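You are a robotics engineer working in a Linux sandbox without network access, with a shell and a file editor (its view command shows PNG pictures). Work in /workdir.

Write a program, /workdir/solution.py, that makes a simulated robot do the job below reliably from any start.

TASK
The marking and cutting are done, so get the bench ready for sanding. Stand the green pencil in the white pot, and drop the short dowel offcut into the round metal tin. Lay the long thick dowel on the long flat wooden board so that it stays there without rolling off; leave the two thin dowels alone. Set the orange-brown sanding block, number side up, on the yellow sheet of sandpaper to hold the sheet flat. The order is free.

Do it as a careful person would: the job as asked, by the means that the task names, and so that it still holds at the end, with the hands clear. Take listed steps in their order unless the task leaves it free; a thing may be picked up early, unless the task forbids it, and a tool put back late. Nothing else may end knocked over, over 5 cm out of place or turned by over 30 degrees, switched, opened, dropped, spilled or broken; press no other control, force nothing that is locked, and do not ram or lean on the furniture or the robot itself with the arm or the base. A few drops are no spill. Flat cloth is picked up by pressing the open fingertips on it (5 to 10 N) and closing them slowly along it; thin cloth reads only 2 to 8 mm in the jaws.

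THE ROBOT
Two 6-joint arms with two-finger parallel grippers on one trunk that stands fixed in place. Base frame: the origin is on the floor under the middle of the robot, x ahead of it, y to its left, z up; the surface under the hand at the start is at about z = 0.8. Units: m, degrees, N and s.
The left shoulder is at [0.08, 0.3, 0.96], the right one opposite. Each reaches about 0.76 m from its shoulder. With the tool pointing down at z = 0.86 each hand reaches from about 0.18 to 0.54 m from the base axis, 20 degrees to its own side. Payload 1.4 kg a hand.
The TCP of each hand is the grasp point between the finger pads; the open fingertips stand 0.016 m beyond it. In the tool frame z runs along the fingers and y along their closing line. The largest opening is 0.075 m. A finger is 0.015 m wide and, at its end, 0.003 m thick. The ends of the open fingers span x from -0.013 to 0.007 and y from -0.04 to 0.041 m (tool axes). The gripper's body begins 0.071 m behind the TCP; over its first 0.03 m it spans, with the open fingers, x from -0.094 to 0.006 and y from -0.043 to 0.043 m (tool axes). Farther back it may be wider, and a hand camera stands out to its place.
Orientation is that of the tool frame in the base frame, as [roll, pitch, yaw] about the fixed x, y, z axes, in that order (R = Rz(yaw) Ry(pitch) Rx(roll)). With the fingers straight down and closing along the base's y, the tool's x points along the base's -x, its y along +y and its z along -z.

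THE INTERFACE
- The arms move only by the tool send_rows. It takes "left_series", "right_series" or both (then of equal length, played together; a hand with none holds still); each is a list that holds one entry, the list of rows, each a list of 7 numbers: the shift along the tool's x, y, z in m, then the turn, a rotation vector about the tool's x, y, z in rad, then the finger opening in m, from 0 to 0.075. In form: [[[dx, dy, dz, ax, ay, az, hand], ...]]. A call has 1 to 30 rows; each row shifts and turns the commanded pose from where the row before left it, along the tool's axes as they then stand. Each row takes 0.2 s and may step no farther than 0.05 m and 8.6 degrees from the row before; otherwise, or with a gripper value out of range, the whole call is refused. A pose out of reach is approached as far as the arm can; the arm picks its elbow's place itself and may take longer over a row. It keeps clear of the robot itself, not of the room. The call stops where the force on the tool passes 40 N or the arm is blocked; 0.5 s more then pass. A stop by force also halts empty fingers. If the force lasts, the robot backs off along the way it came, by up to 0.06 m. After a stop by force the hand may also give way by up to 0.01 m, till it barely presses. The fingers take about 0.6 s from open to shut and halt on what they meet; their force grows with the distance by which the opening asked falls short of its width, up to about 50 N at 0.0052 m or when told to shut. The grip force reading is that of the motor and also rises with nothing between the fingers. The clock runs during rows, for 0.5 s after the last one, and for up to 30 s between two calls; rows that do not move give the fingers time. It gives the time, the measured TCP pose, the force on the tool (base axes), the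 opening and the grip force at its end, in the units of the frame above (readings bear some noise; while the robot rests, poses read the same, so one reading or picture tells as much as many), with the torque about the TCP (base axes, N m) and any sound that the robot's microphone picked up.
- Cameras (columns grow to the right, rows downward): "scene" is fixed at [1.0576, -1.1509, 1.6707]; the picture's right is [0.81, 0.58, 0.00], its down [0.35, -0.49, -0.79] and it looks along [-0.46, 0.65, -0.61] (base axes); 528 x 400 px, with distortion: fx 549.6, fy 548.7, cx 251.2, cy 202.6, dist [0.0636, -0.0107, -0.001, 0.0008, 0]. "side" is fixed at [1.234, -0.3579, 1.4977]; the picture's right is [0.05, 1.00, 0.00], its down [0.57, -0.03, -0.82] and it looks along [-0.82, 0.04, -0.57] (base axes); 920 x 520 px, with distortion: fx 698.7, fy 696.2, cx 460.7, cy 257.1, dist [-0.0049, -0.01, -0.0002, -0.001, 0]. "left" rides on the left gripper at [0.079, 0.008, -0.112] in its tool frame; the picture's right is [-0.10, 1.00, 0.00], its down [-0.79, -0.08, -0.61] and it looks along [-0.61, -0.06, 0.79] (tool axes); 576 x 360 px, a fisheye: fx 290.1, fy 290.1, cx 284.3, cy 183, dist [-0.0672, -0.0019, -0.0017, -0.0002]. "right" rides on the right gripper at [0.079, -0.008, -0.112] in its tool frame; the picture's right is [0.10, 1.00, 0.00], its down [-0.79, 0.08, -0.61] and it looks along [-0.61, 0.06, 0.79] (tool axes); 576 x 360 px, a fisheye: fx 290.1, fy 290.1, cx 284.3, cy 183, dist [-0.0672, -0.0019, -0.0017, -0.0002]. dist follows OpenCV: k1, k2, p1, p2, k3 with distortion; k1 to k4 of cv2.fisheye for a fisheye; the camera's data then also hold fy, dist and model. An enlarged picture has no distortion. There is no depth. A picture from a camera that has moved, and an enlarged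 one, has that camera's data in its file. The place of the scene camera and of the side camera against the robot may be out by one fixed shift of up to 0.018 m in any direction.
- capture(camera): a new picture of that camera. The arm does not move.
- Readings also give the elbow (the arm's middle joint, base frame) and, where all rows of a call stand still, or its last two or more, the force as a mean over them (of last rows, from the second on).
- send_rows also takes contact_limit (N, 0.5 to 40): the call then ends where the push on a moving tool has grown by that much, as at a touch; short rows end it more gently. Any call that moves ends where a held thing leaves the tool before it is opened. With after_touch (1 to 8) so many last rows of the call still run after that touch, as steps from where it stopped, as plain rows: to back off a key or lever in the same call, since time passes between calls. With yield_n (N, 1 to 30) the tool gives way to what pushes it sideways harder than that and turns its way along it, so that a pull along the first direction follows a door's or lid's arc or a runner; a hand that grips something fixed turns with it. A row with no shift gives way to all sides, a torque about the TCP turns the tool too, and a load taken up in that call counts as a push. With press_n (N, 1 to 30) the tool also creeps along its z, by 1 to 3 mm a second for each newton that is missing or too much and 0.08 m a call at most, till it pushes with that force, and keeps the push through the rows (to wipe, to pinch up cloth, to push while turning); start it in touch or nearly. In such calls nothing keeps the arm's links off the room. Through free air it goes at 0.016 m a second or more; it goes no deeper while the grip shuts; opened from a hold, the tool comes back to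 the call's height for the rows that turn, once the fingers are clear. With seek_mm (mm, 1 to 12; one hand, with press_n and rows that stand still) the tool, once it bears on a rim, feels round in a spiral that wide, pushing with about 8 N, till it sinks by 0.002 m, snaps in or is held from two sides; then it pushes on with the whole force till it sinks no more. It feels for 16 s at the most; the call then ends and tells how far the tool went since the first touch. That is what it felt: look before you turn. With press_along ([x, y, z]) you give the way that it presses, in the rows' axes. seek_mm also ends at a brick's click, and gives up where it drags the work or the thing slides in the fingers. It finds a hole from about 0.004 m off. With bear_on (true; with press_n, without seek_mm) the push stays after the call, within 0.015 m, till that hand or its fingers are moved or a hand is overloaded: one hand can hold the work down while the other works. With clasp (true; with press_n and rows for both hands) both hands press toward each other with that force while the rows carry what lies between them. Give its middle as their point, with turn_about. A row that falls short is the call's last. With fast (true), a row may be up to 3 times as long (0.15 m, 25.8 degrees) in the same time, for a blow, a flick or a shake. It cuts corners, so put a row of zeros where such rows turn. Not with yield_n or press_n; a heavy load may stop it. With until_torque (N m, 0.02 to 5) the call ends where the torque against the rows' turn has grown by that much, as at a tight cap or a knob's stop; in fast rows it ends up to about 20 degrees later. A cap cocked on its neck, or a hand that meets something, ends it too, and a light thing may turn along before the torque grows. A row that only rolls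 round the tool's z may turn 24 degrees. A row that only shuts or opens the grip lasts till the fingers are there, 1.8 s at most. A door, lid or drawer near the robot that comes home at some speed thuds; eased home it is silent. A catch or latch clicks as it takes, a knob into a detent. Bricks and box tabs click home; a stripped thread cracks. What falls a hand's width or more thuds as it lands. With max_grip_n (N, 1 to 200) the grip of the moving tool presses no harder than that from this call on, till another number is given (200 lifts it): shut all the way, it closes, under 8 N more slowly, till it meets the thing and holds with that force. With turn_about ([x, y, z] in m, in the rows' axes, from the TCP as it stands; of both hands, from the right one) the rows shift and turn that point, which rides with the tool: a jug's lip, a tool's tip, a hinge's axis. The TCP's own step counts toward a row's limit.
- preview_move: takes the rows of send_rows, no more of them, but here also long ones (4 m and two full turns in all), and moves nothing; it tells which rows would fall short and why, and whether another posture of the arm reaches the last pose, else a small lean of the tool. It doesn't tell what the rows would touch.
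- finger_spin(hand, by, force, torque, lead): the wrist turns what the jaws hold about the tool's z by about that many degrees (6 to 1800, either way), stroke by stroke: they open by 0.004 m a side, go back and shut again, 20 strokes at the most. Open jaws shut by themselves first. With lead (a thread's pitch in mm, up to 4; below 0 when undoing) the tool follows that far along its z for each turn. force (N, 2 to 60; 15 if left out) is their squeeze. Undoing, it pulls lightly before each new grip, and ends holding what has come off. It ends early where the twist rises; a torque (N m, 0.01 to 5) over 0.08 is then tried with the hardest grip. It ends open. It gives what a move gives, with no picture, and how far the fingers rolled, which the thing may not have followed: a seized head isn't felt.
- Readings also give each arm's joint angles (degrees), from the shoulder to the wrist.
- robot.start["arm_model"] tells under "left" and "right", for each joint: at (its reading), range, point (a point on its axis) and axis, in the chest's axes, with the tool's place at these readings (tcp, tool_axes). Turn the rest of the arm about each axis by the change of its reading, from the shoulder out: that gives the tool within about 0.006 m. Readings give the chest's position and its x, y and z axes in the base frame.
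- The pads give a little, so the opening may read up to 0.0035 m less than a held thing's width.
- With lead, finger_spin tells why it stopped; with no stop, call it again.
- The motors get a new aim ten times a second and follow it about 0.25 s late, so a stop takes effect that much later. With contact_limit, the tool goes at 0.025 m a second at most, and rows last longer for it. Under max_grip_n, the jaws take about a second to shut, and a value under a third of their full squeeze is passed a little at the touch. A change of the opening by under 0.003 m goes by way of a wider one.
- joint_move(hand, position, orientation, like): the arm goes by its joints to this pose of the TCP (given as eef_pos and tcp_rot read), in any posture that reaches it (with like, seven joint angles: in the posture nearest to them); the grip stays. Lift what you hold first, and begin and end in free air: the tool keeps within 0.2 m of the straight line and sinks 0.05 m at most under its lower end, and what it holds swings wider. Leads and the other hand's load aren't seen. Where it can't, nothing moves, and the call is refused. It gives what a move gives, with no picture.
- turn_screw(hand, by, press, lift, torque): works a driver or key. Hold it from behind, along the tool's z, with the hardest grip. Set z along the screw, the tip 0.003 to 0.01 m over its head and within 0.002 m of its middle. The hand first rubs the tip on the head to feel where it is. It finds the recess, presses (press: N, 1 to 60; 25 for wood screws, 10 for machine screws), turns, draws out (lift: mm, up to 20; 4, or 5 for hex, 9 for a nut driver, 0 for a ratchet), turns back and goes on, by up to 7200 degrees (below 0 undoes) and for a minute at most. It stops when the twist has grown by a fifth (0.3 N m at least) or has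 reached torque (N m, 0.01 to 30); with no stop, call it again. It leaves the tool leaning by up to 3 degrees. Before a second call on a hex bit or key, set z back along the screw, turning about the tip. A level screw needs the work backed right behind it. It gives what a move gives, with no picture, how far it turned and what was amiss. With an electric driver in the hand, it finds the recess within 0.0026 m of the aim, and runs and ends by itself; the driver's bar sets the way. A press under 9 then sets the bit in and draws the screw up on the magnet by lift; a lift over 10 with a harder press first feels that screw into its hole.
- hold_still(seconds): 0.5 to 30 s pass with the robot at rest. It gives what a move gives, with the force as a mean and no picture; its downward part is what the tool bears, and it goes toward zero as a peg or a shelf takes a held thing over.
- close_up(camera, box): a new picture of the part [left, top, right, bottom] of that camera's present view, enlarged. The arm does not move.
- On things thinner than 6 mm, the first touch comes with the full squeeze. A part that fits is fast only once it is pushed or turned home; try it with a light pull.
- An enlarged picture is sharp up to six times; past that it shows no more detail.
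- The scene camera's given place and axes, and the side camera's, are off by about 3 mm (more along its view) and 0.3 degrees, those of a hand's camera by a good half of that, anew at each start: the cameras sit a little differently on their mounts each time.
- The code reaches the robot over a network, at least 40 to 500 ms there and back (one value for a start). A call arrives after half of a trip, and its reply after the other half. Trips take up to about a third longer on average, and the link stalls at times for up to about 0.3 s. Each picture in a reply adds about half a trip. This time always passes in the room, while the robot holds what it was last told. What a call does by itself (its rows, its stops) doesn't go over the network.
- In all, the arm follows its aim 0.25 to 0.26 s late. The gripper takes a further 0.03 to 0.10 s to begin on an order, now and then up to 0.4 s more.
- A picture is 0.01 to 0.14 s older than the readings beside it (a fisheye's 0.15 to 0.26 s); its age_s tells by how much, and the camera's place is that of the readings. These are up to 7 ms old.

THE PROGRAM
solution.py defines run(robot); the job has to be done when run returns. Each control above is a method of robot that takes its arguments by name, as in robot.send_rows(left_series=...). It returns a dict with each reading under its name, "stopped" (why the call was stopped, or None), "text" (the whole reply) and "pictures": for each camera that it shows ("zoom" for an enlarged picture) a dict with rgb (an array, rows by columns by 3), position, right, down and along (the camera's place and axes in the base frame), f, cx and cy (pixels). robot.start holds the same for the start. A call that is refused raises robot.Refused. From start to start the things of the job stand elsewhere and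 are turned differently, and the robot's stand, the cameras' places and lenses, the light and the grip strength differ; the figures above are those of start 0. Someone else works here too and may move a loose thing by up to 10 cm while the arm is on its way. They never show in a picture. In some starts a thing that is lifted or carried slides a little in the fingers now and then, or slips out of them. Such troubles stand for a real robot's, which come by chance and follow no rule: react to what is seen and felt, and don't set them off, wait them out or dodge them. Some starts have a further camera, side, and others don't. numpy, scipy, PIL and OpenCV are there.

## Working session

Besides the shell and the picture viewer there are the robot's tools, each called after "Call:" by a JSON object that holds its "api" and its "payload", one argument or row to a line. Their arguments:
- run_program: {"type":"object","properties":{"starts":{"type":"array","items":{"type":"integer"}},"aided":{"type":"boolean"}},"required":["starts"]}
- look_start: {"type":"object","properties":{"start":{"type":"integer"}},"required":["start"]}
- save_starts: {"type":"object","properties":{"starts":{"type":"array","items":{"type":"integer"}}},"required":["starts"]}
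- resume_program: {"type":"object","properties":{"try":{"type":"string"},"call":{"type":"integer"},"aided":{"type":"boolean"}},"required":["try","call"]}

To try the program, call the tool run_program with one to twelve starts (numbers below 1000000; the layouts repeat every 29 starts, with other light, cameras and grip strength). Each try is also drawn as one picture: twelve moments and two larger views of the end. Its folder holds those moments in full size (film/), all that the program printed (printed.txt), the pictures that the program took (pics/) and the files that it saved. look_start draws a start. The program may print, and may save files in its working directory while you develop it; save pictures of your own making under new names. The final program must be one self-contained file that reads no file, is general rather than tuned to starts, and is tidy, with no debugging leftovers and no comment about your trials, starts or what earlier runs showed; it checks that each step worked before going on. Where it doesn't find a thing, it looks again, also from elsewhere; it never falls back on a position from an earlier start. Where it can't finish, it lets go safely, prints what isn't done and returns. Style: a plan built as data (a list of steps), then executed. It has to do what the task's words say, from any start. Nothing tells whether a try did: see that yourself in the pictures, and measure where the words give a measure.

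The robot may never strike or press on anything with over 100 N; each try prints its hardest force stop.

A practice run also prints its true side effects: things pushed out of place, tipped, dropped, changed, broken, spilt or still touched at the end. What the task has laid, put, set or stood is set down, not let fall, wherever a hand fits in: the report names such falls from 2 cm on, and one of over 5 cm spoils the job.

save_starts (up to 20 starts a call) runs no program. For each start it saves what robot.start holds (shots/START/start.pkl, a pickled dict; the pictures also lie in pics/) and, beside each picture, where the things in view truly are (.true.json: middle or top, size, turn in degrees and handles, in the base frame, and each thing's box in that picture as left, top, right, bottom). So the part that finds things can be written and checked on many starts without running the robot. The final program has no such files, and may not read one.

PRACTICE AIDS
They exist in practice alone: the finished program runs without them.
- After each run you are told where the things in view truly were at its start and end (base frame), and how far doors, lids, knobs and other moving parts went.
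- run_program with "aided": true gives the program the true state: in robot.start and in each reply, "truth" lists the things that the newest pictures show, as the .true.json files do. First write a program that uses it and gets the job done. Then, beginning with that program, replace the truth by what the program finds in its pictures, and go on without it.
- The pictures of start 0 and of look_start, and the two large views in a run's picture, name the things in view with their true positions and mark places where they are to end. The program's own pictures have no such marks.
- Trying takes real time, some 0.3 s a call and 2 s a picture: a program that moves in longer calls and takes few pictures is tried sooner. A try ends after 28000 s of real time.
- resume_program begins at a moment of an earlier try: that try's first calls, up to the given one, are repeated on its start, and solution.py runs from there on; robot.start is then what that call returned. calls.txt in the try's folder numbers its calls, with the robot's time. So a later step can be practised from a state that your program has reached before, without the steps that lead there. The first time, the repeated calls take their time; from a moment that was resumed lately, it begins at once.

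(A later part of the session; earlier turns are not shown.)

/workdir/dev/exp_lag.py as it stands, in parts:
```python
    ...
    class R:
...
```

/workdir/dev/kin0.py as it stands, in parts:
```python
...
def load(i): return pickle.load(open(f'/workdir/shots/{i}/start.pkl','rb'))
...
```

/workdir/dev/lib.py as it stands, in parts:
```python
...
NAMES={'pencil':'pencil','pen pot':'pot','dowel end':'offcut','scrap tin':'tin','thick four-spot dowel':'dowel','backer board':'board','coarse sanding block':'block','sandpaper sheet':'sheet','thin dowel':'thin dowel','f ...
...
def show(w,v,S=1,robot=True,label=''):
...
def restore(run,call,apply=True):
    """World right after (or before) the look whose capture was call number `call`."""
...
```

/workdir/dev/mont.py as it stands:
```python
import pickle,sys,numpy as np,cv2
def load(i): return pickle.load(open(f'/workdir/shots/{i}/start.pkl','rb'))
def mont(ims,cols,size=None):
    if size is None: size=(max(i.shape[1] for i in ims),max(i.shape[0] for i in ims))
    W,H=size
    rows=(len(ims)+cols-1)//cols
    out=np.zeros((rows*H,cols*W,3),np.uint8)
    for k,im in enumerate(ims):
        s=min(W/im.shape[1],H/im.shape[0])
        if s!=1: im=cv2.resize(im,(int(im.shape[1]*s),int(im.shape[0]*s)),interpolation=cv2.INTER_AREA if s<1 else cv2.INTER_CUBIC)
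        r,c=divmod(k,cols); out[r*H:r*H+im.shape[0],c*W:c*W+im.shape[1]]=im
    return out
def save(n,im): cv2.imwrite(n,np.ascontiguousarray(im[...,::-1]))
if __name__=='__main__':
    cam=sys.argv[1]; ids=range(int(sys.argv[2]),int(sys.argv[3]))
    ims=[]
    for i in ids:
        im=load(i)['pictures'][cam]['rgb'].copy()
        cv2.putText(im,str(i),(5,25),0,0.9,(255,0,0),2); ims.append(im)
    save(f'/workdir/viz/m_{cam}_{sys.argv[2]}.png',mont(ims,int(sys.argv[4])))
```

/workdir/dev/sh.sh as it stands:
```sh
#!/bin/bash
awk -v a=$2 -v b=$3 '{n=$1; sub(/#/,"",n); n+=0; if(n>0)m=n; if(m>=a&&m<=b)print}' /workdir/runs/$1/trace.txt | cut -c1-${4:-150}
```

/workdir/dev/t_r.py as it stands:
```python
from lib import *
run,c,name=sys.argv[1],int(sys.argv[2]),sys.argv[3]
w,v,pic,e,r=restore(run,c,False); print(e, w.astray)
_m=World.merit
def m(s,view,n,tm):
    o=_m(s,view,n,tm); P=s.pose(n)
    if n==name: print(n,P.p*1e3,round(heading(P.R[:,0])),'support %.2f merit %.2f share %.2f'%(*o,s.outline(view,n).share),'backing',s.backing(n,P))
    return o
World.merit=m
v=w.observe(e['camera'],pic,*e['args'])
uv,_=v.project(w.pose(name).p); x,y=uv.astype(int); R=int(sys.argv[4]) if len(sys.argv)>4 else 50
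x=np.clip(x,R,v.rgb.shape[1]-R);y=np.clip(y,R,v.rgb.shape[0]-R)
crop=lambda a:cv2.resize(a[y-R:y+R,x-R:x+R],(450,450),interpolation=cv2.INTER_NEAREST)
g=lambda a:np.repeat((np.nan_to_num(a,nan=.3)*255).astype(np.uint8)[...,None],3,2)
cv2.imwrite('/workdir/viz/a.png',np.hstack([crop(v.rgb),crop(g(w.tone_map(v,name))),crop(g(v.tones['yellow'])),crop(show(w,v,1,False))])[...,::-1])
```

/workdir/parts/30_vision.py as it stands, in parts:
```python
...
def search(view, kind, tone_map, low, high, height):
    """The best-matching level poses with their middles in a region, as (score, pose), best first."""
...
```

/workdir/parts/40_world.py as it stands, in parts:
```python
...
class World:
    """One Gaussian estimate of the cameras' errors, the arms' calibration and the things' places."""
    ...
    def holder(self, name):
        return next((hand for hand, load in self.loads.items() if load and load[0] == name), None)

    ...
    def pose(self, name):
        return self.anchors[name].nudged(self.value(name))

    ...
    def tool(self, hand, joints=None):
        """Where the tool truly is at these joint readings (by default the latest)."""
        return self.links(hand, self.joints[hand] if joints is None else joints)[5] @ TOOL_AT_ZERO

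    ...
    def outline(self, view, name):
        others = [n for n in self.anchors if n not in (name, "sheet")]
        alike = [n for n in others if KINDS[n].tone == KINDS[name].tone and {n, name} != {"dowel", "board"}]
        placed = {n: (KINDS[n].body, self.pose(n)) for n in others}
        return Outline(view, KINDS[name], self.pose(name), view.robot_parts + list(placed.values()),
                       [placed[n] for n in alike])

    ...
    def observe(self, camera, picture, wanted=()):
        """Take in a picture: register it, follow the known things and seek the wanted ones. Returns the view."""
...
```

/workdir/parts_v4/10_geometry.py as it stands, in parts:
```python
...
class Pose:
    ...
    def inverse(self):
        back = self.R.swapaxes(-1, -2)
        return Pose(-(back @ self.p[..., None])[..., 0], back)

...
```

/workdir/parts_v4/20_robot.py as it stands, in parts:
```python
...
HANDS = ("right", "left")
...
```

```bash
cd /workdir/dev; export OPENBLAS_NUM_THREADS=1; python3 t_lag.py 016 017 018 019 | cut -c1-200
```

```text
016_start204 130 r pencil dev [4.2 1.1 5.4] dq [ 0.  -1.8  0.  -4.1  6.  -0.1  0. ] q [  2.9  50.6   0.   62.7  69.5  88.9 -86.2] rows 5 dt 1.6
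016_start204 132 r pencil dev [ 6.2 -2.6 -1.1] dq [-14.2 -11.5   0.  -10.6 -32.9 -12.6  41.1] q [-11.3  39.1   0.   52.1  36.6  76.3 -45.1] rows 30 dt 7.4
016_start205 125 l block dev [  4.3 -11.3  -2.1] dq [-1.1 -2.8  0.  -0.6  5.   0.  -0.9] q [  7.6  63.9   0.   44.   41.6  48.6 -51. ] rows 5 dt 1.8
016_start205 158 r pencil dev [-9.2 -3.9  2.7] dq [ 0.  -1.7  0.  -3.6  5.9  0.   0. ] q [-10.5  50.2   0.   63.4  65.4  88.9  79.3] rows 5 dt 1.9
016_start207 123 r pencil dev [-3.5 -3.   4.2] dq [ 0.  -2.6  0.  -3.1  6.4  0.   0.1] q [-14.8  36.7   0.   86.4  56.7  89.6  78.3] rows 5 dt 1.5
016_start208 121 l block dev [ -5.7 -13.4  -2. ] dq [-1.1 -4.1  0.   0.   5.3  0.  -1.1] q [ 17.5  40.    0.   88.8  15.   53.  -41.6] rows 5 dt 1.9
016_start210 98 r block dev [-19.7  -0.    5.8] dq [ 0.  -0.4  0.   0.4  0.1  0.1  0. ] q [36.7 57.3  0.  53.9 53.7 96.1 25.2] rows 5 dt 2.1
016_start210 152 r pencil dev [-6.7 -4.3 -2. ] dq [-0.1 -1.9  0.  -3.7  6.1 -0.1  0. ] q [ -3.3  43.9   0.   74.6  61.   90.3 -76.4] rows 5 dt 1.8
016_start211 107 l block dev [ -3.  -10.9  -5.1] dq [-1.3 -2.5  0.  -1.4  6.2 -0.1 -1.7] q [  7.9  52.3   0.   66.1  40.   44.9 -59.2] rows 5 dt 1.8
016_start211 149 r pencil dev [-8.3  2.8  3.6] dq [-22.3  -2.    0.  -16.1 -29.9 -19.3  53.3] q [-17.2  36.9   0.   67.5  26.7  73.5 -45.6] rows 30 dt 7.7
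016_start212 91 r block dev [ 4.2 -6.4  1.5] dq [ 0.1 -3.2  0.   0.   4.5  0.   0. ] q [ 42.5  57.2   0.   51.5  40.1 100.4  12.1] rows 5 dt 1.5
016_start212 122 r pencil dev [-11.4   1.3  -5.1] dq [-0.1 -3.1  0.  -3.4  6.8  0.   0. ] q [ -7.3  26.3   0.  102.2  48.7  92.5  93.8] rows 5 dt 1.6
016_start212 124 r pencil dev [ -1.2 -10.9  -1.9] dq [-12.8  -8.2   0.  -10.4 -31.3  27.1 -51.5] q [-20.1  18.1   0.   91.8  17.4 119.6  42.3] rows 30 dt 7.4
016_start213 106 r block dev [-3.8 -5.2  4.3] dq [ 0.8 -2.5  0.  -0.6  4.5  0.2  0.6] q [ 37.3  57.6   0.   53.7  42.4 121.2  48.7] rows 5 dt 1.8
016_start213 139 r pencil dev [-8.1 -5.1 -1.5] dq [ 0.1 -0.4  0.  -6.4  7.2  0.   0.1] q [-22.   57.4   0.   49.2  71.8  90.2  78.1] rows 5 dt 1.8
016_start214 70 r offcut dev [-8.8 -0.8 -3.7] dq [-0.1 -1.5  0.  -4.3  6.   0.   0. ] q [ -11.7   53.8    0.    54.9   70.    88.5 -103.9] rows 5 dt 1.7
016_start214 164 r pencil dev [ 8.9 -0.4  5.7] dq [-0.3 -3.3  0.  -0.2  4.  -0.1  0. ] q [-27.4  46.4   0.   72.3  33.1  74.  -25.2] rows 5 dt 1.7
017_start65 70 r block dev [ 1.5 -6.1  3.8] dq [ 0.4 -4.3  0.   2.5  2.8  0.   0.2] q [ 41.4  61.6   0.   46.5  35.7 108.1  23.9] rows 5 dt 1.9
017_start68 74 r block dev [-3.  -5.8  4.1] dq [ 0.6 -1.2  0.  -2.8  5.6  0.   0.5] q [ 36.3  62.9   0.   40.9  56.3 113.4  50.5] rows 5 dt 1.6
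018_start205 112 l block dev [  4.4 -10.3  -2.6] dq [-1.1 -2.4  0.  -1.2  6.   0.  -1. ] q [  7.5  66.3   0.   39.7  45.4  48.2 -52.7] rows 5 dt 1.8
018_start205 150 r pencil dev [-10.5  -6.5  -0.3] dq [  0.    0.2   0.  -21.   16.8   0.    0. ] q [-10.3  49.9   0.   42.6  82.5  89.   79.8] rows 6 dt 2.8
018_start208 102 l block dev [ -4.  -15.9  -5.3] dq [-1.2 -3.8  0.   0.2  5.6 -0.3 -1. ] q [ 17.5  40.    0.   89.   15.3  53.  -41.4] rows 5 dt 1.9
018_start208 148 r pencil dev [ 2.  -1.1  6.4] dq [  0.    3.9   0.  -13.8   3.9   0.   -0.1] q [ -8.2  66.8   0.   26.5  83.   90.3 -83.9] rows 5 dt 3.0
018_start212 68 r offcut dev [-27.8  -4.5  -9.4] dq [-0.1 -3.5  0.  -0.4  4.5  0.   0. ] q [-20.7  56.1   0.   53.6  32.9  85.4 -13.1] rows 5 dt 1.5
018_start212 70 r offcut dev [31.7 12.6  9.4] dq [  0.    4.5   0.  -28.3  22.7   0.1   0. ] q [-20.7  60.6   0.   25.3  55.6  85.5 -13.1] rows 6 dt 2.3
018_start212 104 r block dev [ 4.7 -5.9  1.4] dq [ 0.1 -2.2  0.  -1.4  5.1  0.   0. ] q [41.8 65.6  0.  35.1 48.5 99.6 11.3] rows 5 dt 1.6
018_start212 141 r pencil dev [-7.3 -7.7 -3.6] dq [  0.   -2.8   0.  -15.1  18.2   0.    0. ] q [ 18.2  36.2   0.   66.9  74.7  92.2 -60.6] rows 6 dt 2.2
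018_start212 142 r pencil dev [-8.6 -1.4  3.4] dq [-21.6  -8.2   0.   13.4 -55.8  28.7  32.5] q [ -3.4  28.    0.   80.3  18.9 120.9 -28.1] rows 30 dt 6.7
018_start214 73 r offcut dev [-9.4  0.4 -3.2] dq [ -0.1   4.6   0.  -24.9  10.9  -0.1   0. ] q [ -11.5   59.2    0.    29.9   80.9   88.6 -103.7] rows 7 dt 2.6
018_start214 144 r pencil dev [9.2 2.3 7.7] dq [  0.1  -1.6   0.  -16.9  18.6   0.    0.1] q [-27.   44.8   0.   54.7  52.7  74.1 -25.2] rows 6 dt 2.3
019_start215 108 r block dev [-13.3   3.  -19. ] dq [-0.1  0.   0.  -0.5  0.7 -0.2  0.3] q [33.8 63.5  0.  50.2 29.2 90.1  7.9] rows 5 dt 1.9
019_start215 221 r pencil dev [6.7 4.9 7.8] dq [  0.   -6.1   0.  -12.5  18.8   0.    0. ] q [ -7.2  12.8   0.  101.7  68.4  87.8 -88.9] rows 6 dt 2.6
019_start215 222 r pencil dev [ 5.9  3.7 -0.1] dq [ -2.3   4.3   0.   -0.9 -55.7  35.6  54.3] q [ -9.5  17.1   0.  100.8  12.7 123.4 -34.6] rows 30 dt 6.7
019_start216 109 r block dev [ 4.1 -6.4  2.8] dq [ 0.2 -4.5  0.   3.   2.8  0.   0. ] q [39.2 62.5  0.  46.  31.3 94.8  8.7] rows 5 dt 2.0
019_start216 148 r pencil dev [  9.3   6.  -10. ] dq [  0.1   8.9   0.  -23.8  26.9   0.1   0.2] q [-11.4  65.6   0.   26.7  82.5  86.7  -8.3] rows 6 dt 3.3
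019_start216 149 r pencil dev [10.5  0.3 -3.2] dq [-17.  -13.    0.    2.9  -1.2 -29.4  52.6] q [-28.4  52.6   0.   29.6  81.3  57.3  44.3] rows 30 dt 7.1
019_start217 71 r offcut dev [ 4.8 -3.7  7.7] dq [ 0.3 -1.4  0.  -4.1  6.1  0.   0.3] q [-15.5  53.9   0.   54.6  66.9 101.3  58. ] rows 5 dt 1.5
019_start217 73 r offcut dev [-23.6  20.2 -20.3] dq [  0.1   6.8   0.  -26.7  15.3   0.    0. ] q [-15.4  60.7   0.   27.9  82.2 101.3  58. ] rows 6 dt 2.2
019_start217 74 r offcut dev [ 16.1 -15.2  17.2] dq [ 17.6 -11.1   0.   20.3 -12.9  13.9   5.6] q [  2.2  49.6   0.   48.2  69.3 115.2  63.6] rows 10 dt 2.7
019_start217 102 l block dev [-3.3 -4.  -3.6] dq [-0.1 -5.1  0.   0.9  4.7  0.  -0.1] q [29.8 34.3  0.  96.4 10.8 90.  -2.2] rows 5 dt 1.6
019_start217 139 r pencil dev [11.5  0.8 12.1] dq [ -0.1  -1.3   0.  -17.1  17.6   0.    0.1] q [-19.   43.    0.   57.2  82.5  89.1  75.9] rows 6 dt 2.1
019_start218 35 r dowel dev [ 6.   0.7 -2.2] dq [ 0.  -3.   0.  -3.6  7.8 -0.1 -0.1] q [  8.4  18.6   0.  113.   48.   90.6 -82.6] rows 5 dt 1.8
019_start218 113 r block dev [-6.7 -6.2  1.3] dq [ 0.3 -1.1  0.  -4.   6.5  0.   0.2] q [ 41.6  64.4   0.   36.6  59.1 113.4  50. ] rows 5 dt 1.8
019_start218 151 r pencil dev [-12.9  -6.1  -1.9] dq [  0.2  -3.5   0.  -14.3  17.5   0.    0.1] q [-21.7  37.2   0.   65.2  75.6  91.1  68.4] rows 6 dt 2.8
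019_start219 112 r block dev [-0.2 -4.3  4.8] dq [ 0.3 -0.9  0.  -4.7  6.4 -0.1  0.5] q [ 47.5  62.    0.   40.5  57.9 111.9  55.2] rows 5 dt 1.6
019_start219 151 r pencil dev [-2.6 -8.3  0.6] dq [  0.1   1.3   0.  -22.7  15.3  -0.1   0. ] q [-25.8  51.9   0.   39.2  82.7  89.7  85.6] rows 7 dt 2.4
019_start220 150 r pencil dev [ 6.4 -4.2  4.7] dq [  0.2   3.3   0.  -11.   21.9  -0.1   0.1] q [-22.7  67.3   0.   27.9  73.1  76.5 -23.9] rows 13 dt 3.8
019_start221 70 r offcut dev [-31.4   6.7  -6.6] dq [ 0.3 -5.7  0.   5.2  2.1  0.1  0.1] q [-21.3  66.6   0.   40.2  23.  105.2  15.6] rows 5 dt 1.9
019_start221 72 r offcut dev [45.3 -2.1  8.6] dq [  0.    2.4   0.  -12.3  22.    0.1   0. ] q [-21.3  69.    0.   27.9  45.  105.3  15.6] rows 6 dt 3.0
019_start221 73 r offcut dev [-20.4   4.3 -11.2] dq [ 21.  -15.7   0.   13.1   7.   -6.6   0.8] q [-0.3 53.3  0.  41.  52.  98.7 16.4] rows 26 dt 6.3
019_start221 103 r block dev [23.1  8.4  1.7] dq [ 0.1  0.4  0.  -0.8  0.2  0.2  0.4] q [ 27.5  74.8   0.   27.8  31.4  62.2 -32.3] rows 5 dt 2.1
019_start221 105 r block dev [-10.7  -1.7 -18.3] dq [-0.7 -5.1  0.   4.7  2.4 -0.1 -0.3] q [ 26.7  69.    0.   32.9  33.7  62.1 -32.5] rows 5 dt 1.9
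019_start221 140 r pencil dev [-26.5 -11.3   8.2] dq [ -0.2  -2.9   0.  -15.9  18.7   0.   -0.1] q [  7.3  37.8   0.   63.4  74.2  91.5 -94.6] rows 6 dt 3.0
019_start221 141 r pencil dev [-25.4   1.3  11. ] dq [-17.4  -2.5   0.    5.1 -46.   21.2  48.2] q [-10.1  35.3   0.   68.5  28.2 112.7 -46.4] rows 30 dt 7.1
019_start222 73 r offcut dev [10.  -3.3  8.4] dq [ 0.4 -2.9  0.  -1.3  4.7  0.   0.5] q [-17.3  63.1   0.   41.7  49.2 109.1  31.4] rows 5 dt 1.6
019_start222 75 r offcut dev [-49.1  15.5 -26.9] dq [  0.    6.6   0.  -16.6  25.3   0.    0.1] q [-17.3  69.7   0.   25.1  74.5 109.1  31.5] rows 6 dt 2.4
019_start222 76 r offcut dev [ 36.7 -15.8  22.4] dq [ 21.6 -20.8   0.   24.2 -15.8  -2.4   1.6] q [  4.3  48.9   0.   49.3  58.7 106.7  33.1] rows 17 dt 4.2
019_start222 108 r block dev [-1.   2.9  6.3] dq [-0.6 -5.2  0.   4.6  1.2 -0.1 -0.4] q [ 21.2  64.9   0.   45.5  31.5  65.6 -22.2] rows 5 dt 1.6
019_start222 147 r pencil dev [20.6  9.7 18.9] dq [-0.3 -2.5  0.  -2.3  5.3 -0.1 -0.4] q [-13.6  59.    0.   48.4  53.7  70.1 -36.8] rows 5 dt 1.7
019_start222 149 r pencil dev [ -3.5  -1.4 -14. ] dq [  0.1  11.6   0.  -24.3  30.   -0.2   0.2] q [-13.5  70.6   0.   24.1  83.7  69.9 -36.6] rows 6 dt 2.3
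019_start222 150 r pencil dev [ 8.9  0.3 -3. ] dq [-14.5 -12.6   0.   18.9 -79.5  24.3  24.2] q [-28.   58.    0.   43.    4.2  94.2 -12.4] rows 30 dt 7.1
019_start223 145 r pencil dev [-8.3 -5.4  3.3] dq [  0.1  -1.7   0.  -17.8  19.3   0.    0.1] q [  1.4  44.6   0.   52.5  82.   89.3 -76.1] rows 6 dt 2.9
019_start223 146 r pencil dev [-8.4  2.   4.1] dq [-17.3  -1.8   0.    6.1 -57.6  26.4  44.9] q [-15.9  42.8   0.   58.6  24.4 115.7 -31.2] rows 30 dt 7.1
019_start224 141 r pencil dev [-2.6 -5.1  4.2] dq [ -0.1  -2.7   0.  -13.9  16.9   0.    0. ] q [-25.7  40.6   0.   61.   77.6  90.4  66.9] rows 6 dt 2.9
019_start225 136 r pencil dev [-6.4 -1.4 -0.5] dq [  0.1  -3.6   0.  -14.3  18.2   0.    0.1] q [-4.7 33.9  0.  71.  75.5 88.4 83.1] rows 6 dt 2.9
019_start226 104 l block dev [-0.5 -4.  -4.7] dq [ 0.2 -6.3  0.   0.3  6.9  0.1  0. ] q [ 23.8  17.2   0.  122.5  -0.1  93.7   5.7] rows 5 dt 1.7
019_start226 138 r pencil dev [-13.6  -0.1   1.4] dq [ 0.1 -2.5  0.  -3.6  6.6  0.   0.1] q [-13.9  37.    0.   86.3  59.7  90.1  71. ] rows 5 dt 1.6
019_start226 153 r pencil dev [ 1.2  1.1 -9.7] dq [-0.1  0.   0.   0.1  0.   0.  -0.1] q [  8.6  36.7   0.   94.9  50.9  89.8 -85.4] rows 5 dt 1.9
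019_start226 157 r pencil dev [4.8 4.5 1.1] dq [  0.1  -4.8   0.  -12.8  17.8  -0.1   0. ] q [  8.6  28.7   0.   79.6  74.6  89.6 -85.4] rows 6 dt 2.3
019_start226 158 r pencil dev [ 5.4  3.6 -3.1] dq [-13.7   4.5   0.   -7.9 -45.   25.5  40.8] q [ -5.1  33.2   0.   71.7  29.6 115.1 -44.6] rows 30 dt 6.7
810
```

```bash
cd /workdir/dev; export OPENBLAS_NUM_THREADS=1; cat t_f.py; python3 t_f.py 019 | cut -c1-200; python3 t_r.py 019_start215 111 block 170; cat t_held.py
```

```text
# what things do when the jaws open
from lib import *
import os
for d in sorted(glob.glob('/workdir/runs/'+sys.argv[1]+'*')):
    if not os.path.exists(d+'/log.pkl'): continue
    L=[e for e in pickle.load(open(d+'/log.pkl','rb')) if e[0]!='look' and 'right_width' in e[2]]; last={};o=''
    for a,b in zip(L,L[1:]):
        for t in a[2].get('truth',[]): last[t['name']]=t
        for h in HANDS:
            if .06<a[2][h+'_width']<.066 and a[2][h+'_grasp_force']>3 and b[2][h+'_width']>.067:
                t0=last.get('coarse sanding block'); t1=[t for t in b[2].get('truth',[]) if t['name']=='coarse sanding block']
                if t0 and t1: o+=f" | {h[0]} t{b[2]['t']:.0f} foot {t0.get('foot_top_z')} tilt {t0.get('tilt')}>{t1[0].get('tilt')} by {(np.array(t1[0]['centre'])-t0['centre'])*1e3}"
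    if o: print(os.path.basename(d),o)
019_start215  | r t215 foot [0.8, 0.833] tilt 0>0 by [0. 0. 0.] | r t328 foot [0.801, 0.835] tilt 1>0 by [-1.  0. -2.]
019_start216  | r t253 foot [0.8, 0.833] tilt 0>0 by [ 0.  0. -1.]
019_start217  | l t184 foot [0.8, 0.832] tilt 0>0 by [0. 0. 0.]
019_start218  | r t242 foot [0.8, 0.838] tilt 3>0 by [ 1.  0. -3.]
019_start219  | r t203 foot [0.801, 0.833] tilt 0>0 by [ 0.  0. -1.]
019_start220  | l t191 foot [0.8, 0.834] tilt 1>0 by [ 0.  0. -1.]
019_start221  | r t243 foot [0.8, 0.833] tilt 0>0 by [0. 0. 0.]
019_start222  | r t211 foot [0.8, 0.832] tilt 0>0 by [0. 0. 0.]
019_start223  | l t243 foot [0.8, 0.833] tilt 0>0 by [ 0.  0. -1.]
019_start224  | r t233 foot [0.802, 0.835] tilt 0>0 by [ 7.  3. -3.]
019_start225  | l t216 foot [0.8, 0.834] tilt 1>0 by [ 0.  0. -1.]
019_start226  | l t203 foot [0.8, 0.833] tilt 1>0 by [0. 0. 0.]
{'camera': 'right', 'args': (), 'call': 111} {'offcut'}
from lib import *
import os,re
tot={}
for d in sorted(sum((glob.glob('/workdir/runs/'+p+'*') for p in sys.argv[1:]),[])):
    run=os.path.basename(d)
    if not os.path.exists(d+'/log.pkl'): continue
    LL=pickle.load(open(d+'/log.pkl','rb')); _l=pickle.load; pickle.load=lambda f:LL
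    for l in open(d+'/trace.txt'):
        m=re.match(r'#(\d+) t\d+ (\w+) .*\| (\w+) in hand',l)
        if not m or m[3]=='pencil' and m[2] not in HANDS: continue
        c,name=int(m[1]),m[3]; w,v,pic,e,r=restore(run,c,False); p0=w.pose(name); t=time.time()
        v=w.observe(e['camera'],pic,[name]); T=truthposes(r['truth']); tot[name]=tot.get(name,0)+1
        tr=[x for x in r['truth'] if NAMES.get(x['name'])==name]
        if name in v.moved or (name in T and abs(w.pose(name).p[2]-T[name].p[2])>.008):
            z=T[name].p[2] if name in T else np.nan; tl=lambda P:np.degrees(np.arcsin(abs(P.R[2,0])))
            print(run,c,e['camera'],name,'MOVED' if name in v.moved else '',f'by {apart(name,p0,w.pose(name))*1e3:.0f} zerr {(p0.p[2]-z)*1e3:.0f}>{(w.pose(name).p[2]-z)*1e3:.0f} tilt {tl(p0):.0f}>{tl(w.pose(name)):.0f} true {tr and tr[0].get("tilt")} sup {v.support[name]:.1f} {time.time()-t:.1f}s',flush=True)
    pickle.load=_l
print(tot)
```

View /workdir/viz/a.png

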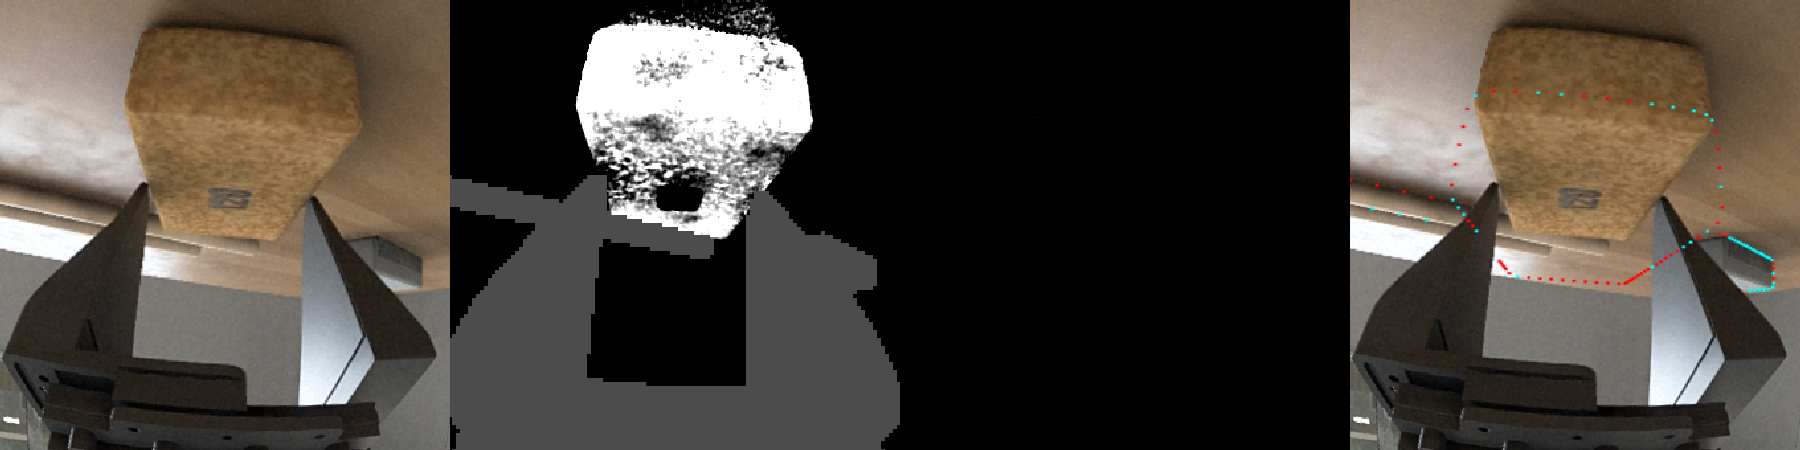

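```bash
cd /workdir/dev; export OPENBLAS_NUM_THREADS=1; cat > t_r2.py <<'E'
from lib import *
run,c,name=sys.argv[1],int(sys.argv[2]),sys.argv[3]
w,v,pic,e,r=restore(run,c,False); print(e, w.astray)
_m=World.merit; ims=[]
def m(s,view,n,tm):
    o=_m(s,view,n,tm); P=s.pose(n)
    if n==name:
        h=s.holder(n); g=s.tool(h).inverse()@P if h else P
        print(n,P.p*1e3,'in hand',g.p*1e3,'ax %.0f'%np.degrees(np.arctan2(g.R[2,0],abs(g.R[0,0]))),'support %.2f merit %.2f share %.2f'%(*o,s.outline(view,n).share)); ims.append(show(s,view,1,False))
    return o
World.merit=m
_ss=slide_search
def slide_search(view,kind,tm,pose,tool):
    P=_ss(view,kind,tm,pose,tool); g=tool.inverse()@P; print('search ->',g.p*1e3,'ax %.0f'%np.degrees(np.arctan2(g.R[2,0],abs(g.R[0,0])))); return P
import lib; lib.slide_search=slide_search
v=w.observe(e['camera'],pic,[name]); print(v.moved, [t for t in r['truth'] if NAMES.get(t['name'])==name])
cv2.imwrite('/workdir/viz/a.png',np.hstack(ims)[...,::-1])
E
python3 t_r2.py 019_start215 111 block;  python3 t_r2.py 019_start221 113 block; python3 t_r2.py 019_start215 113 block
```

```text
{'camera': 'right', 'args': (), 'call': 111} {'offcut'}
block [548.5  46.  839.6] in hand [-1.1  0.2  6.5] ax 40 support 0.32 merit 0.14 share 0.81
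search -> [21.2  0.2 24.6] ax 51
block [548.1  45.8 840.5] in hand [-1.3  0.1  5.5] ax 39 support 0.39 merit 0.21 share 0.89
block [544.2  44.  809.7] in hand [21.2  1.7 27.1] ax 50 support 0.54 merit 0.81 share 0.97
[] [{'name': 'coarse sanding block', 'centre': [0.558, 0.051, 0.816], 'size': [0.12, 0.064, 0.032], 'yaw': -150.0, 'tilt': 0, 'foot_top_z': [0.8, 0.832]}]
{'camera': 'right', 'args': (['sheet'],), 'call': 113} {'grey block', 'other thin dowel', 'offcut'}
block [ 561.5 -164.3  818.9] in hand [-12.9   1.2  27.3] ax 49 support 0.38 merit 0.44 share 1.00
search -> [19.8  1.2 27.2] ax 71
block [ 561.5 -164.3  817.7] in hand [-12.    1.4  28.1] ax 50 support 0.75 merit 0.78 share 1.00
block [ 542.  -173.9  795.2] in hand [19.2  0.6 26.8] ax 72 support 0.60 merit 1.29 share 1.00
['block'] [{'name': 'coarse sanding block', 'centre': [0.578, -0.157, 0.816], 'size': [0.12, 0.064, 0.032], 'yaw': -159.0, 'tilt': 0, 'foot_top_z': [0.8, 0.832]}]
{'camera': 'right', 'args': (['sheet'],), 'call': 113} {'offcut'}
block [ 508.6 -165.   843. ] in hand [-0.1 -0.6  6.9] ax 40 support 0.45 merit 0.36 share 0.87
search -> [32.1 -0.6 21.6] ax 58
block [ 508.5 -165.2  843.6] in hand [-0.4 -1.2  6.3] ax 41 support 0.52 merit 0.40 share 0.90
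block [ 492.9 -167.9  811.6] in hand [32.1 -0.9 21.2] ax 59 support 0.49 merit 1.08 share 1.00
[] [{'name': 'coarse sanding block', 'centre': [0.519, -0.158, 0.822], 'size': [0.12, 0.064, 0.032], 'yaw': -170.0, 'tilt': 1, 'foot_top_z': [0.805, 0.838]}]
```

View /workdir/viz/a.png

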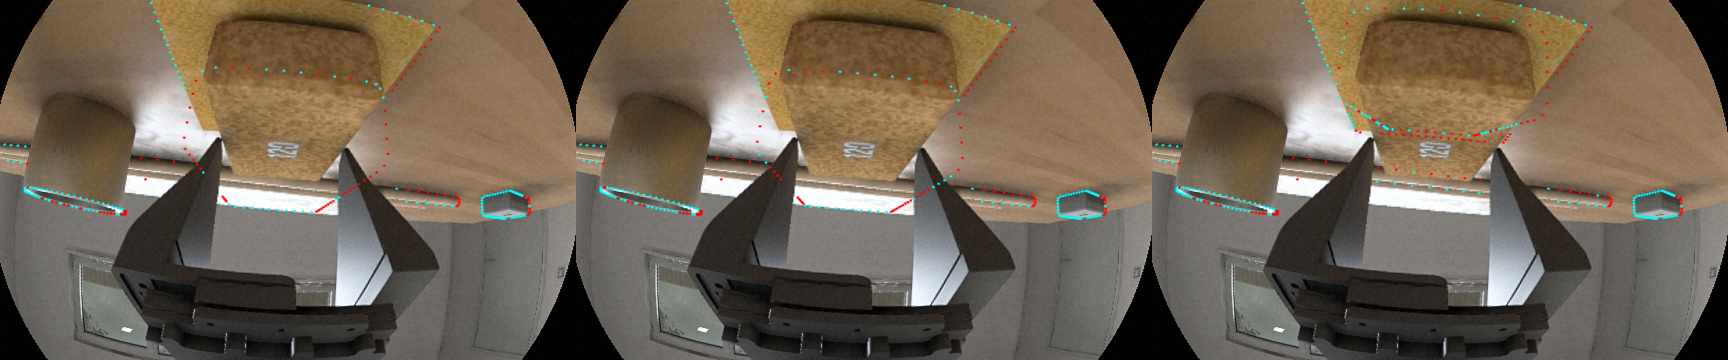

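```bash
cd /workdir/dev; export OPENBLAS_NUM_THREADS=1; cat > t_sheet.py <<'E'
from lib import *
import os
for d in sorted(sum((glob.glob('/workdir/runs/'+p+'*') for p in sys.argv[1:]),[])):
    if not os.path.exists(d+'/log.pkl'): continue
    L=[e for e in pickle.load(open(d+'/log.pkl','rb')) if e[0]!='look']; last=None; o=''; rd=None; first=None
    for n,e in enumerate(L):
        r=e[2]; T={NAMES.get(t['name']):t for t in r.get('truth',[])}
        if 'right_width' in r: rd=r
        if 'sheet' in T:
            p=np.array(T['sheet']['centre'])
            if first is None: first=p
            if last is not None and np.linalg.norm(p-last)>.0015:
                h=[h for h in HANDS if .06<rd[h+'_width']<.066]
                o+=f" #{n} t{rd['t']:.0f} {np.linalg.norm(p-last)*1e3:.0f}"+(f"(F{rd[h[0]+'_force'][2]:.0f})" if h else '')
            last=p
    if first is not None: print(os.path.basename(d),f'{np.linalg.norm(last-first)*1e3:.0f}',o[:220])
E
python3 t_sheet.py 016 017 018 019; ./sh.sh 019_start221 100 122 200
```

```text
016_start203 15  #105 t207 4 #107 t211 9 #124 t243 4(F-2)
016_start204 0 
016_start205 0 
016_start206 0 
016_start207 1 
016_start208 1 
016_start209 0 
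016_start210 7  #129 t247 2(F4) #130 t248 6(F1)
016_start211 1  #118 t219 2(F3)
016_start212 0 
016_start213 0 
016_start214 3  #140 t245 2
017_start203 41  #74 t148 4(F-3) #82 t161 4(F-4) #90 t174 3(F-3) #98 t186 4(F-4) #106 t200 4(F-3) #114 t213 4(F-4) #122 t226 2(F-3) #129 t238 4(F-3) #137 t251 2(F-2) #145 t264 2(F-3) #161 t290 2(F-3) #189 t335 2(F2) #205 t361 2(F3) #225
017_start65 145  #88 t176 3(F-3) #95 t189 2(F-4) #99 t195 2(F2) #103 t203 2(F-4) #111 t217 2(F-3) #123 t236 2(F2) #127 t244 2(F-5) #130 t249 2(F2) #131 t250 4(F3) #135 t259 4(F-3) #139 t265 2(F2) #143 t273 2(F-2) #155 t293 3(F3) #159 t3
017_start68 63  #85 t152 3(F-4) #93 t165 4(F-4) #101 t177 3(F-3) #117 t201 3(F-4) #137 t230 2(F2) #141 t238 4(F-3) #149 t250 2(F-5) #153 t255 2(F2) #157 t262 2(F-2) #173 t286 4(F-4) #177 t291 3(F2) #181 t299 3(F-3) #185 t304 2(F2) #189
018_start205 0 
018_start206 0 
018_start208 1 
018_start209 1  #149 t268 2(F5)
018_start212 1 
018_start214 0 
019_start215 100  #116 t205 16(F6) #117 t207 34(F7) #118 t208 25(F0) #120 t208 5(F0) #121 t208 5(F0) #122 t213 10(F-1) #123 t215 2
019_start216 0 
019_start217 1 
019_start218 3  #121 t237 2(F0)
019_start219 0 
019_start220 1 
019_start221 0 
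019_start222 0 
019_start223 0 
019_start224 8  #115 t233 8
019_start225 2 
019_start226 0 
#100 settle x2 to [612.2  36.2 851.5] err [-0.1  0.6 -0.3] first [0.2 0.1 5. ] lead [-2.3  1.2 -8.3] F [-15.8  -8.1  -0.5]
#101 settle x1 to [614.3  41.4 835.7] err [ 0.8 -0.1 -1. ] first [ 0.8 -0.1 -1. ] lead [-3.   1.3 -7.2] F [-9.1 -4.4 -0.6]
#102 settle x1 to [616.   45.6 823.1] err [ 0.3 -0.8  1.6] first [ 0.3 -0.8  1.6] lead [-3.1  1.7 -8.9] F [-11.7  -6.3  -0.7]
#103 jaws 0 -> 63.8 grip 56.8 moved [0.8 1.1 0.4]
#106 t224 right 0.2s --3---4---- moved [] block[ 1.1 -4.8  3. ] | block in hand [-11.5   0.   26.4] ax 48 w 63.8 {'thin dowel'}
#107 travel right to [ 535.2 -173.6  853.2] err [-3.4 -1.  -3.9]
#108 t230 right 0.3s --4--84798- moved [] block[-11.4  -3.3  -0.3] | block in hand [-11.5   0.   26.4] ax 48 w 63.8 
#109 settle x1 to [ 534.9 -173.7  851.1] err [ 0.2 -0.1  0.5] first [ 0.2 -0.1  0.5] lead [ 2.  -0.1  1.5] F [ 0.7 -0.1  0.3]
#110 settle x1 to [ 534.9 -173.7  839.2] err [-0.1  0.2 -0.7] first [-0.1  0.2 -0.7] lead [ 1.2 -0.1 -1.4] F [ 0.2 -0.4  1.1]
#112 lower x4 err [-0.4  0.2  1.1]
#113 t238 right 0.5s --0--14739- moved ['sheet'] block[-8.1 -1.3  1.7] sheet[-5.3  1.2  0.2] | block in hand [-11.5   0.   26.4] ax 48 w 63.8 {'thin dowel', 'tin', 'pencil'}
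#114 jaws 0 -> 64.7 grip 9.7 moved [ 0.1 -0.1  0.1]
#115 jaws 70 -> 69.6 grip 0.0 moved [0. 0. 0.]
#116 jaws 80 -> 74.5 grip 0.0 moved [0. 0. 0.]
#118 t248 right 0.3s --6--754-9- moved [] block[-5.5  0.   0. ] sheet[-5.1  0.3  0.2] 
#119 travel right to [ 303.6 -305.5 1056. ] err [-0.7  0.5  0. ]
#120 find ['block', 'sheet']
#121 t255 scene 1.0s 999-999999- moved ['block', 'sheet'] 
#122 find ['block', 'sheet']
```

```bash
cd /workdir/dev; export OPENBLAS_NUM_THREADS=1; cat > t_sl.py <<'E'
import re,glob,sys,numpy as np,os
for d in sorted(glob.glob('/workdir/runs/01[1-9]*')):
    if not os.path.exists(d+'/trace.txt'): continue
    prev=None
    for l in open(d+'/trace.txt'):
        m=re.match(r'#(\d+) t\d+ (\w+) .*\| (\w+) in hand \[(.*?)\] ax (\S+)',l)
        if 'slipped' in l: print(os.path.basename(d),l.strip()[:120])
        if not m: 
            if 'jaws' in l: prev=None
            continue
        g=np.array(m[4].split(),float); ax=float(m[5])
        e=re.search(r' '+m[3]+r'\[(.*?)\]',l); e=np.array(e[1].split(),float) if e else np.zeros(3)
        if np.linalg.norm(e)>12 or (prev is not None and (np.linalg.norm(g-prev[0])>6 or abs(ax-prev[1])>4)):
            print(os.path.basename(d),m[1],m[2],m[3],'err',e,'hand',prev,'->',g,ax)
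        prev=g,ax
E
python3 t_sl.py | cut -c1-170
```

```text
012_start121 102 scene block err [ 3.1 -7.   4.3] hand (array([13.2, -0. , -4.5]), -48.0) -> [ 7.7 -1.4 -7.3] -47.0
012_start122 While trying to lay the thick dowel on the board: the dowel slipped out of the fingers
016_start203 69 scene offcut err [0. 0. 0.] hand (array([0.4, 0.3, 5.3]), -55.0) -> [0.1 1.4 5.7] -66.0
016_start210 While trying to set the sanding block on the sandpaper: the block slipped out of the fingers
016_start214 74 scene offcut err [0. 0. 0.] hand (array([-0.3, -0. ,  8.8]), 84.0) -> [-2.   0.4  7.8] 65.0
018_start208 147 right pencil err [ -5.  -21.2   0.4] hand None -> [40.  -1.3  8.1] 0.0
018_start208 151 right pencil err [ -5.5  -1.7 -24.4] hand (array([40. , -1.3,  8.1]), 0.0) -> [40.1 -1.2  8.1] 0.0
018_start208 152 scene pencil err [ -5.6  -1.7 -24.4] hand (array([40.1, -1.2,  8.1]), 0.0) -> [40.1 -1.2  8.1] 0.0
018_start208 153 scene pencil err [0. 0. 0.] hand (array([40.1, -1.2,  8.1]), 0.0) -> [16.7 -1.1 12.4] -0.0
018_start214 76 scene offcut err [0. 0. 0.] hand (array([-0.2, -0. ,  3.2]), -43.0) -> [-1.7  0.2  2.1] -28.0
019_start215 111 right block err [ 1.   0.3 23.3] hand None -> [-0.3 -0.   6.7] 40.0
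019_start215 113 right block err [ 0.2 -1.7 21. ] hand (array([-0.3, -0. ,  6.7]), 40.0) -> [-0.3 -0.   6.7] 40.0
019_start215 119 right block err [-1.1 -0.5 21.9] hand (array([-0.3, -0. ,  6.7]), 40.0) -> [-0.3 -0.   6.7] 40.0
019_start215 120 scene block err [-1.1 -0.6 21.9] hand (array([-0.3, -0. ,  6.7]), 40.0) -> [-0.3 -0.   6.7] 40.0
019_start215 121 side block err [-1.2 -0.7 20.9] hand (array([-0.3, -0. ,  6.7]), 40.0) -> [ 0.1 -0.   6.9] 40.0
019_start216 154 side pencil err [3.7 4.5 6.5] hand (array([-34.8,   0.2,  22.6]), 16.0) -> [-36.8   0.1  30.5] 14.0
019_start217 75 right offcut err [19.5  3.5 23.2] hand (array([-0.7, -0. ,  6.4]), 13.0) -> [-0.7 -0.   6.4] 13.0
019_start218 156 scene pencil err [-0.4 -0.5 -6.4] hand (array([41.1, -1. , 11.3]), -0.0) -> [53.5 -1.  10.6] -1.0
019_start221 147 side pencil err [  0.   -7.6 -24.5] hand (array([40. , -0.4, 10.4]), -0.0) -> [62.7  0.1 17.7] 7.0
019_start221 149 right pencil err [  0.5  -7.8 -24.3] hand (array([62.7,  0.1, 17.7]), 7.0) -> [62.6 -0.1 17.7] 7.0
019_start221 150 scene pencil err [  0.5  -8.7 -24.3] hand (array([62.6, -0.1, 17.7]), 7.0) -> [62.6 -0.1 17.7] 7.0
019_start221 151 scene pencil err [0. 0. 0.] hand (array([62.6, -0.1, 17.7]), 7.0) -> [42.1 -0.3 11.3] 1.0
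019_start221 157 side pencil err [0. 0. 0.] hand (array([41.5,  0.1, 10.9]), 1.0) -> [40.8  0.1 17.1] -0.0
019_start222 77 right offcut err [26.7  6.9 35.9] hand (array([1.1, 0. , 6.9]), 35.0) -> [1.1 0.  6.9] 35.0
019_start226 While trying to stand the pencil in the pot: the pencil slipped out of the fingers
019_start226 162 scene pencil err [0.  2.3 8.1] hand (array([39.7, -1.3, 10.4]), 0.0) -> [37.8 -1.3 17.1] -8.0
```

```bash
cd /workdir/dev; export OPENBLAS_NUM_THREADS=1; sed -i 's/ims.append(show(s,view,1,False))/ims.append(crop(s,view))/; s/^_m=World.merit; ims=\[\]/_m=World.merit; ims=[]\ndef crop(s,view):\n    if view.camera in HANDS: return show(s,view,1,False)\n    x,y=(view.project(p00)[0]*5).astype(int); return show(s,view,5,False)[y-200:y+200,x-200:x+200]\np00=w.pose(name).p/' t_r2.py; python3 t_r2.py 019_start215 121 block; python3 t_r2.py 019_start215 120 block
```

```text
{'camera': 'side', 'args': (['sheet'],), 'call': 121} {'offcut'}
block [ 532.2 -159.9  837.9] in hand [ 0.1 -0.   6.9] ax 40 support 0.63 merit 0.47 share 0.71
search -> [18.4 -0.  27.9] ax 42
block [ 530.8 -160.1  837.5] in hand [1.3 0.  6.1] ax 39 support 0.64 merit 0.56 share 0.71
block [ 535.  -159.1  812. ] in hand [17.   0.1 26.7] ax 43 support 0.77 merit 1.05 share 0.81
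['block'] [{'name': 'coarse sanding block', 'centre': [0.544, -0.154, 0.817], 'size': [0.12, 0.064, 0.032], 'yaw': -170.0, 'tilt': 0, 'foot_top_z': [0.8, 0.833]}]
{'camera': 'scene', 'args': (['sheet'],), 'call': 120} {'offcut'}
block [ 532.2 -159.9  837.9] in hand [ 0.1 -0.1  6.9] ax 40 support 0.45 merit 0.44 share 0.64
search -> [17.5 -0.1  9.5] ax 60
block [ 530.8 -160.2  838.6] in hand [ 0.6 -0.2  5.3] ax 38 support 0.51 merit 0.48 share 0.63
block [ 523.3 -161.3  823.9] in hand [16.4  0.1  9.9] ax 60 support 0.48 merit 0.76 share 0.64
[] [{'name': 'coarse sanding block', 'centre': [0.544, -0.154, 0.816], 'size': [0.12, 0.064, 0.032], 'yaw': -170.0, 'tilt': 0, 'foot_top_z': [0.8, 0.833]}]
```

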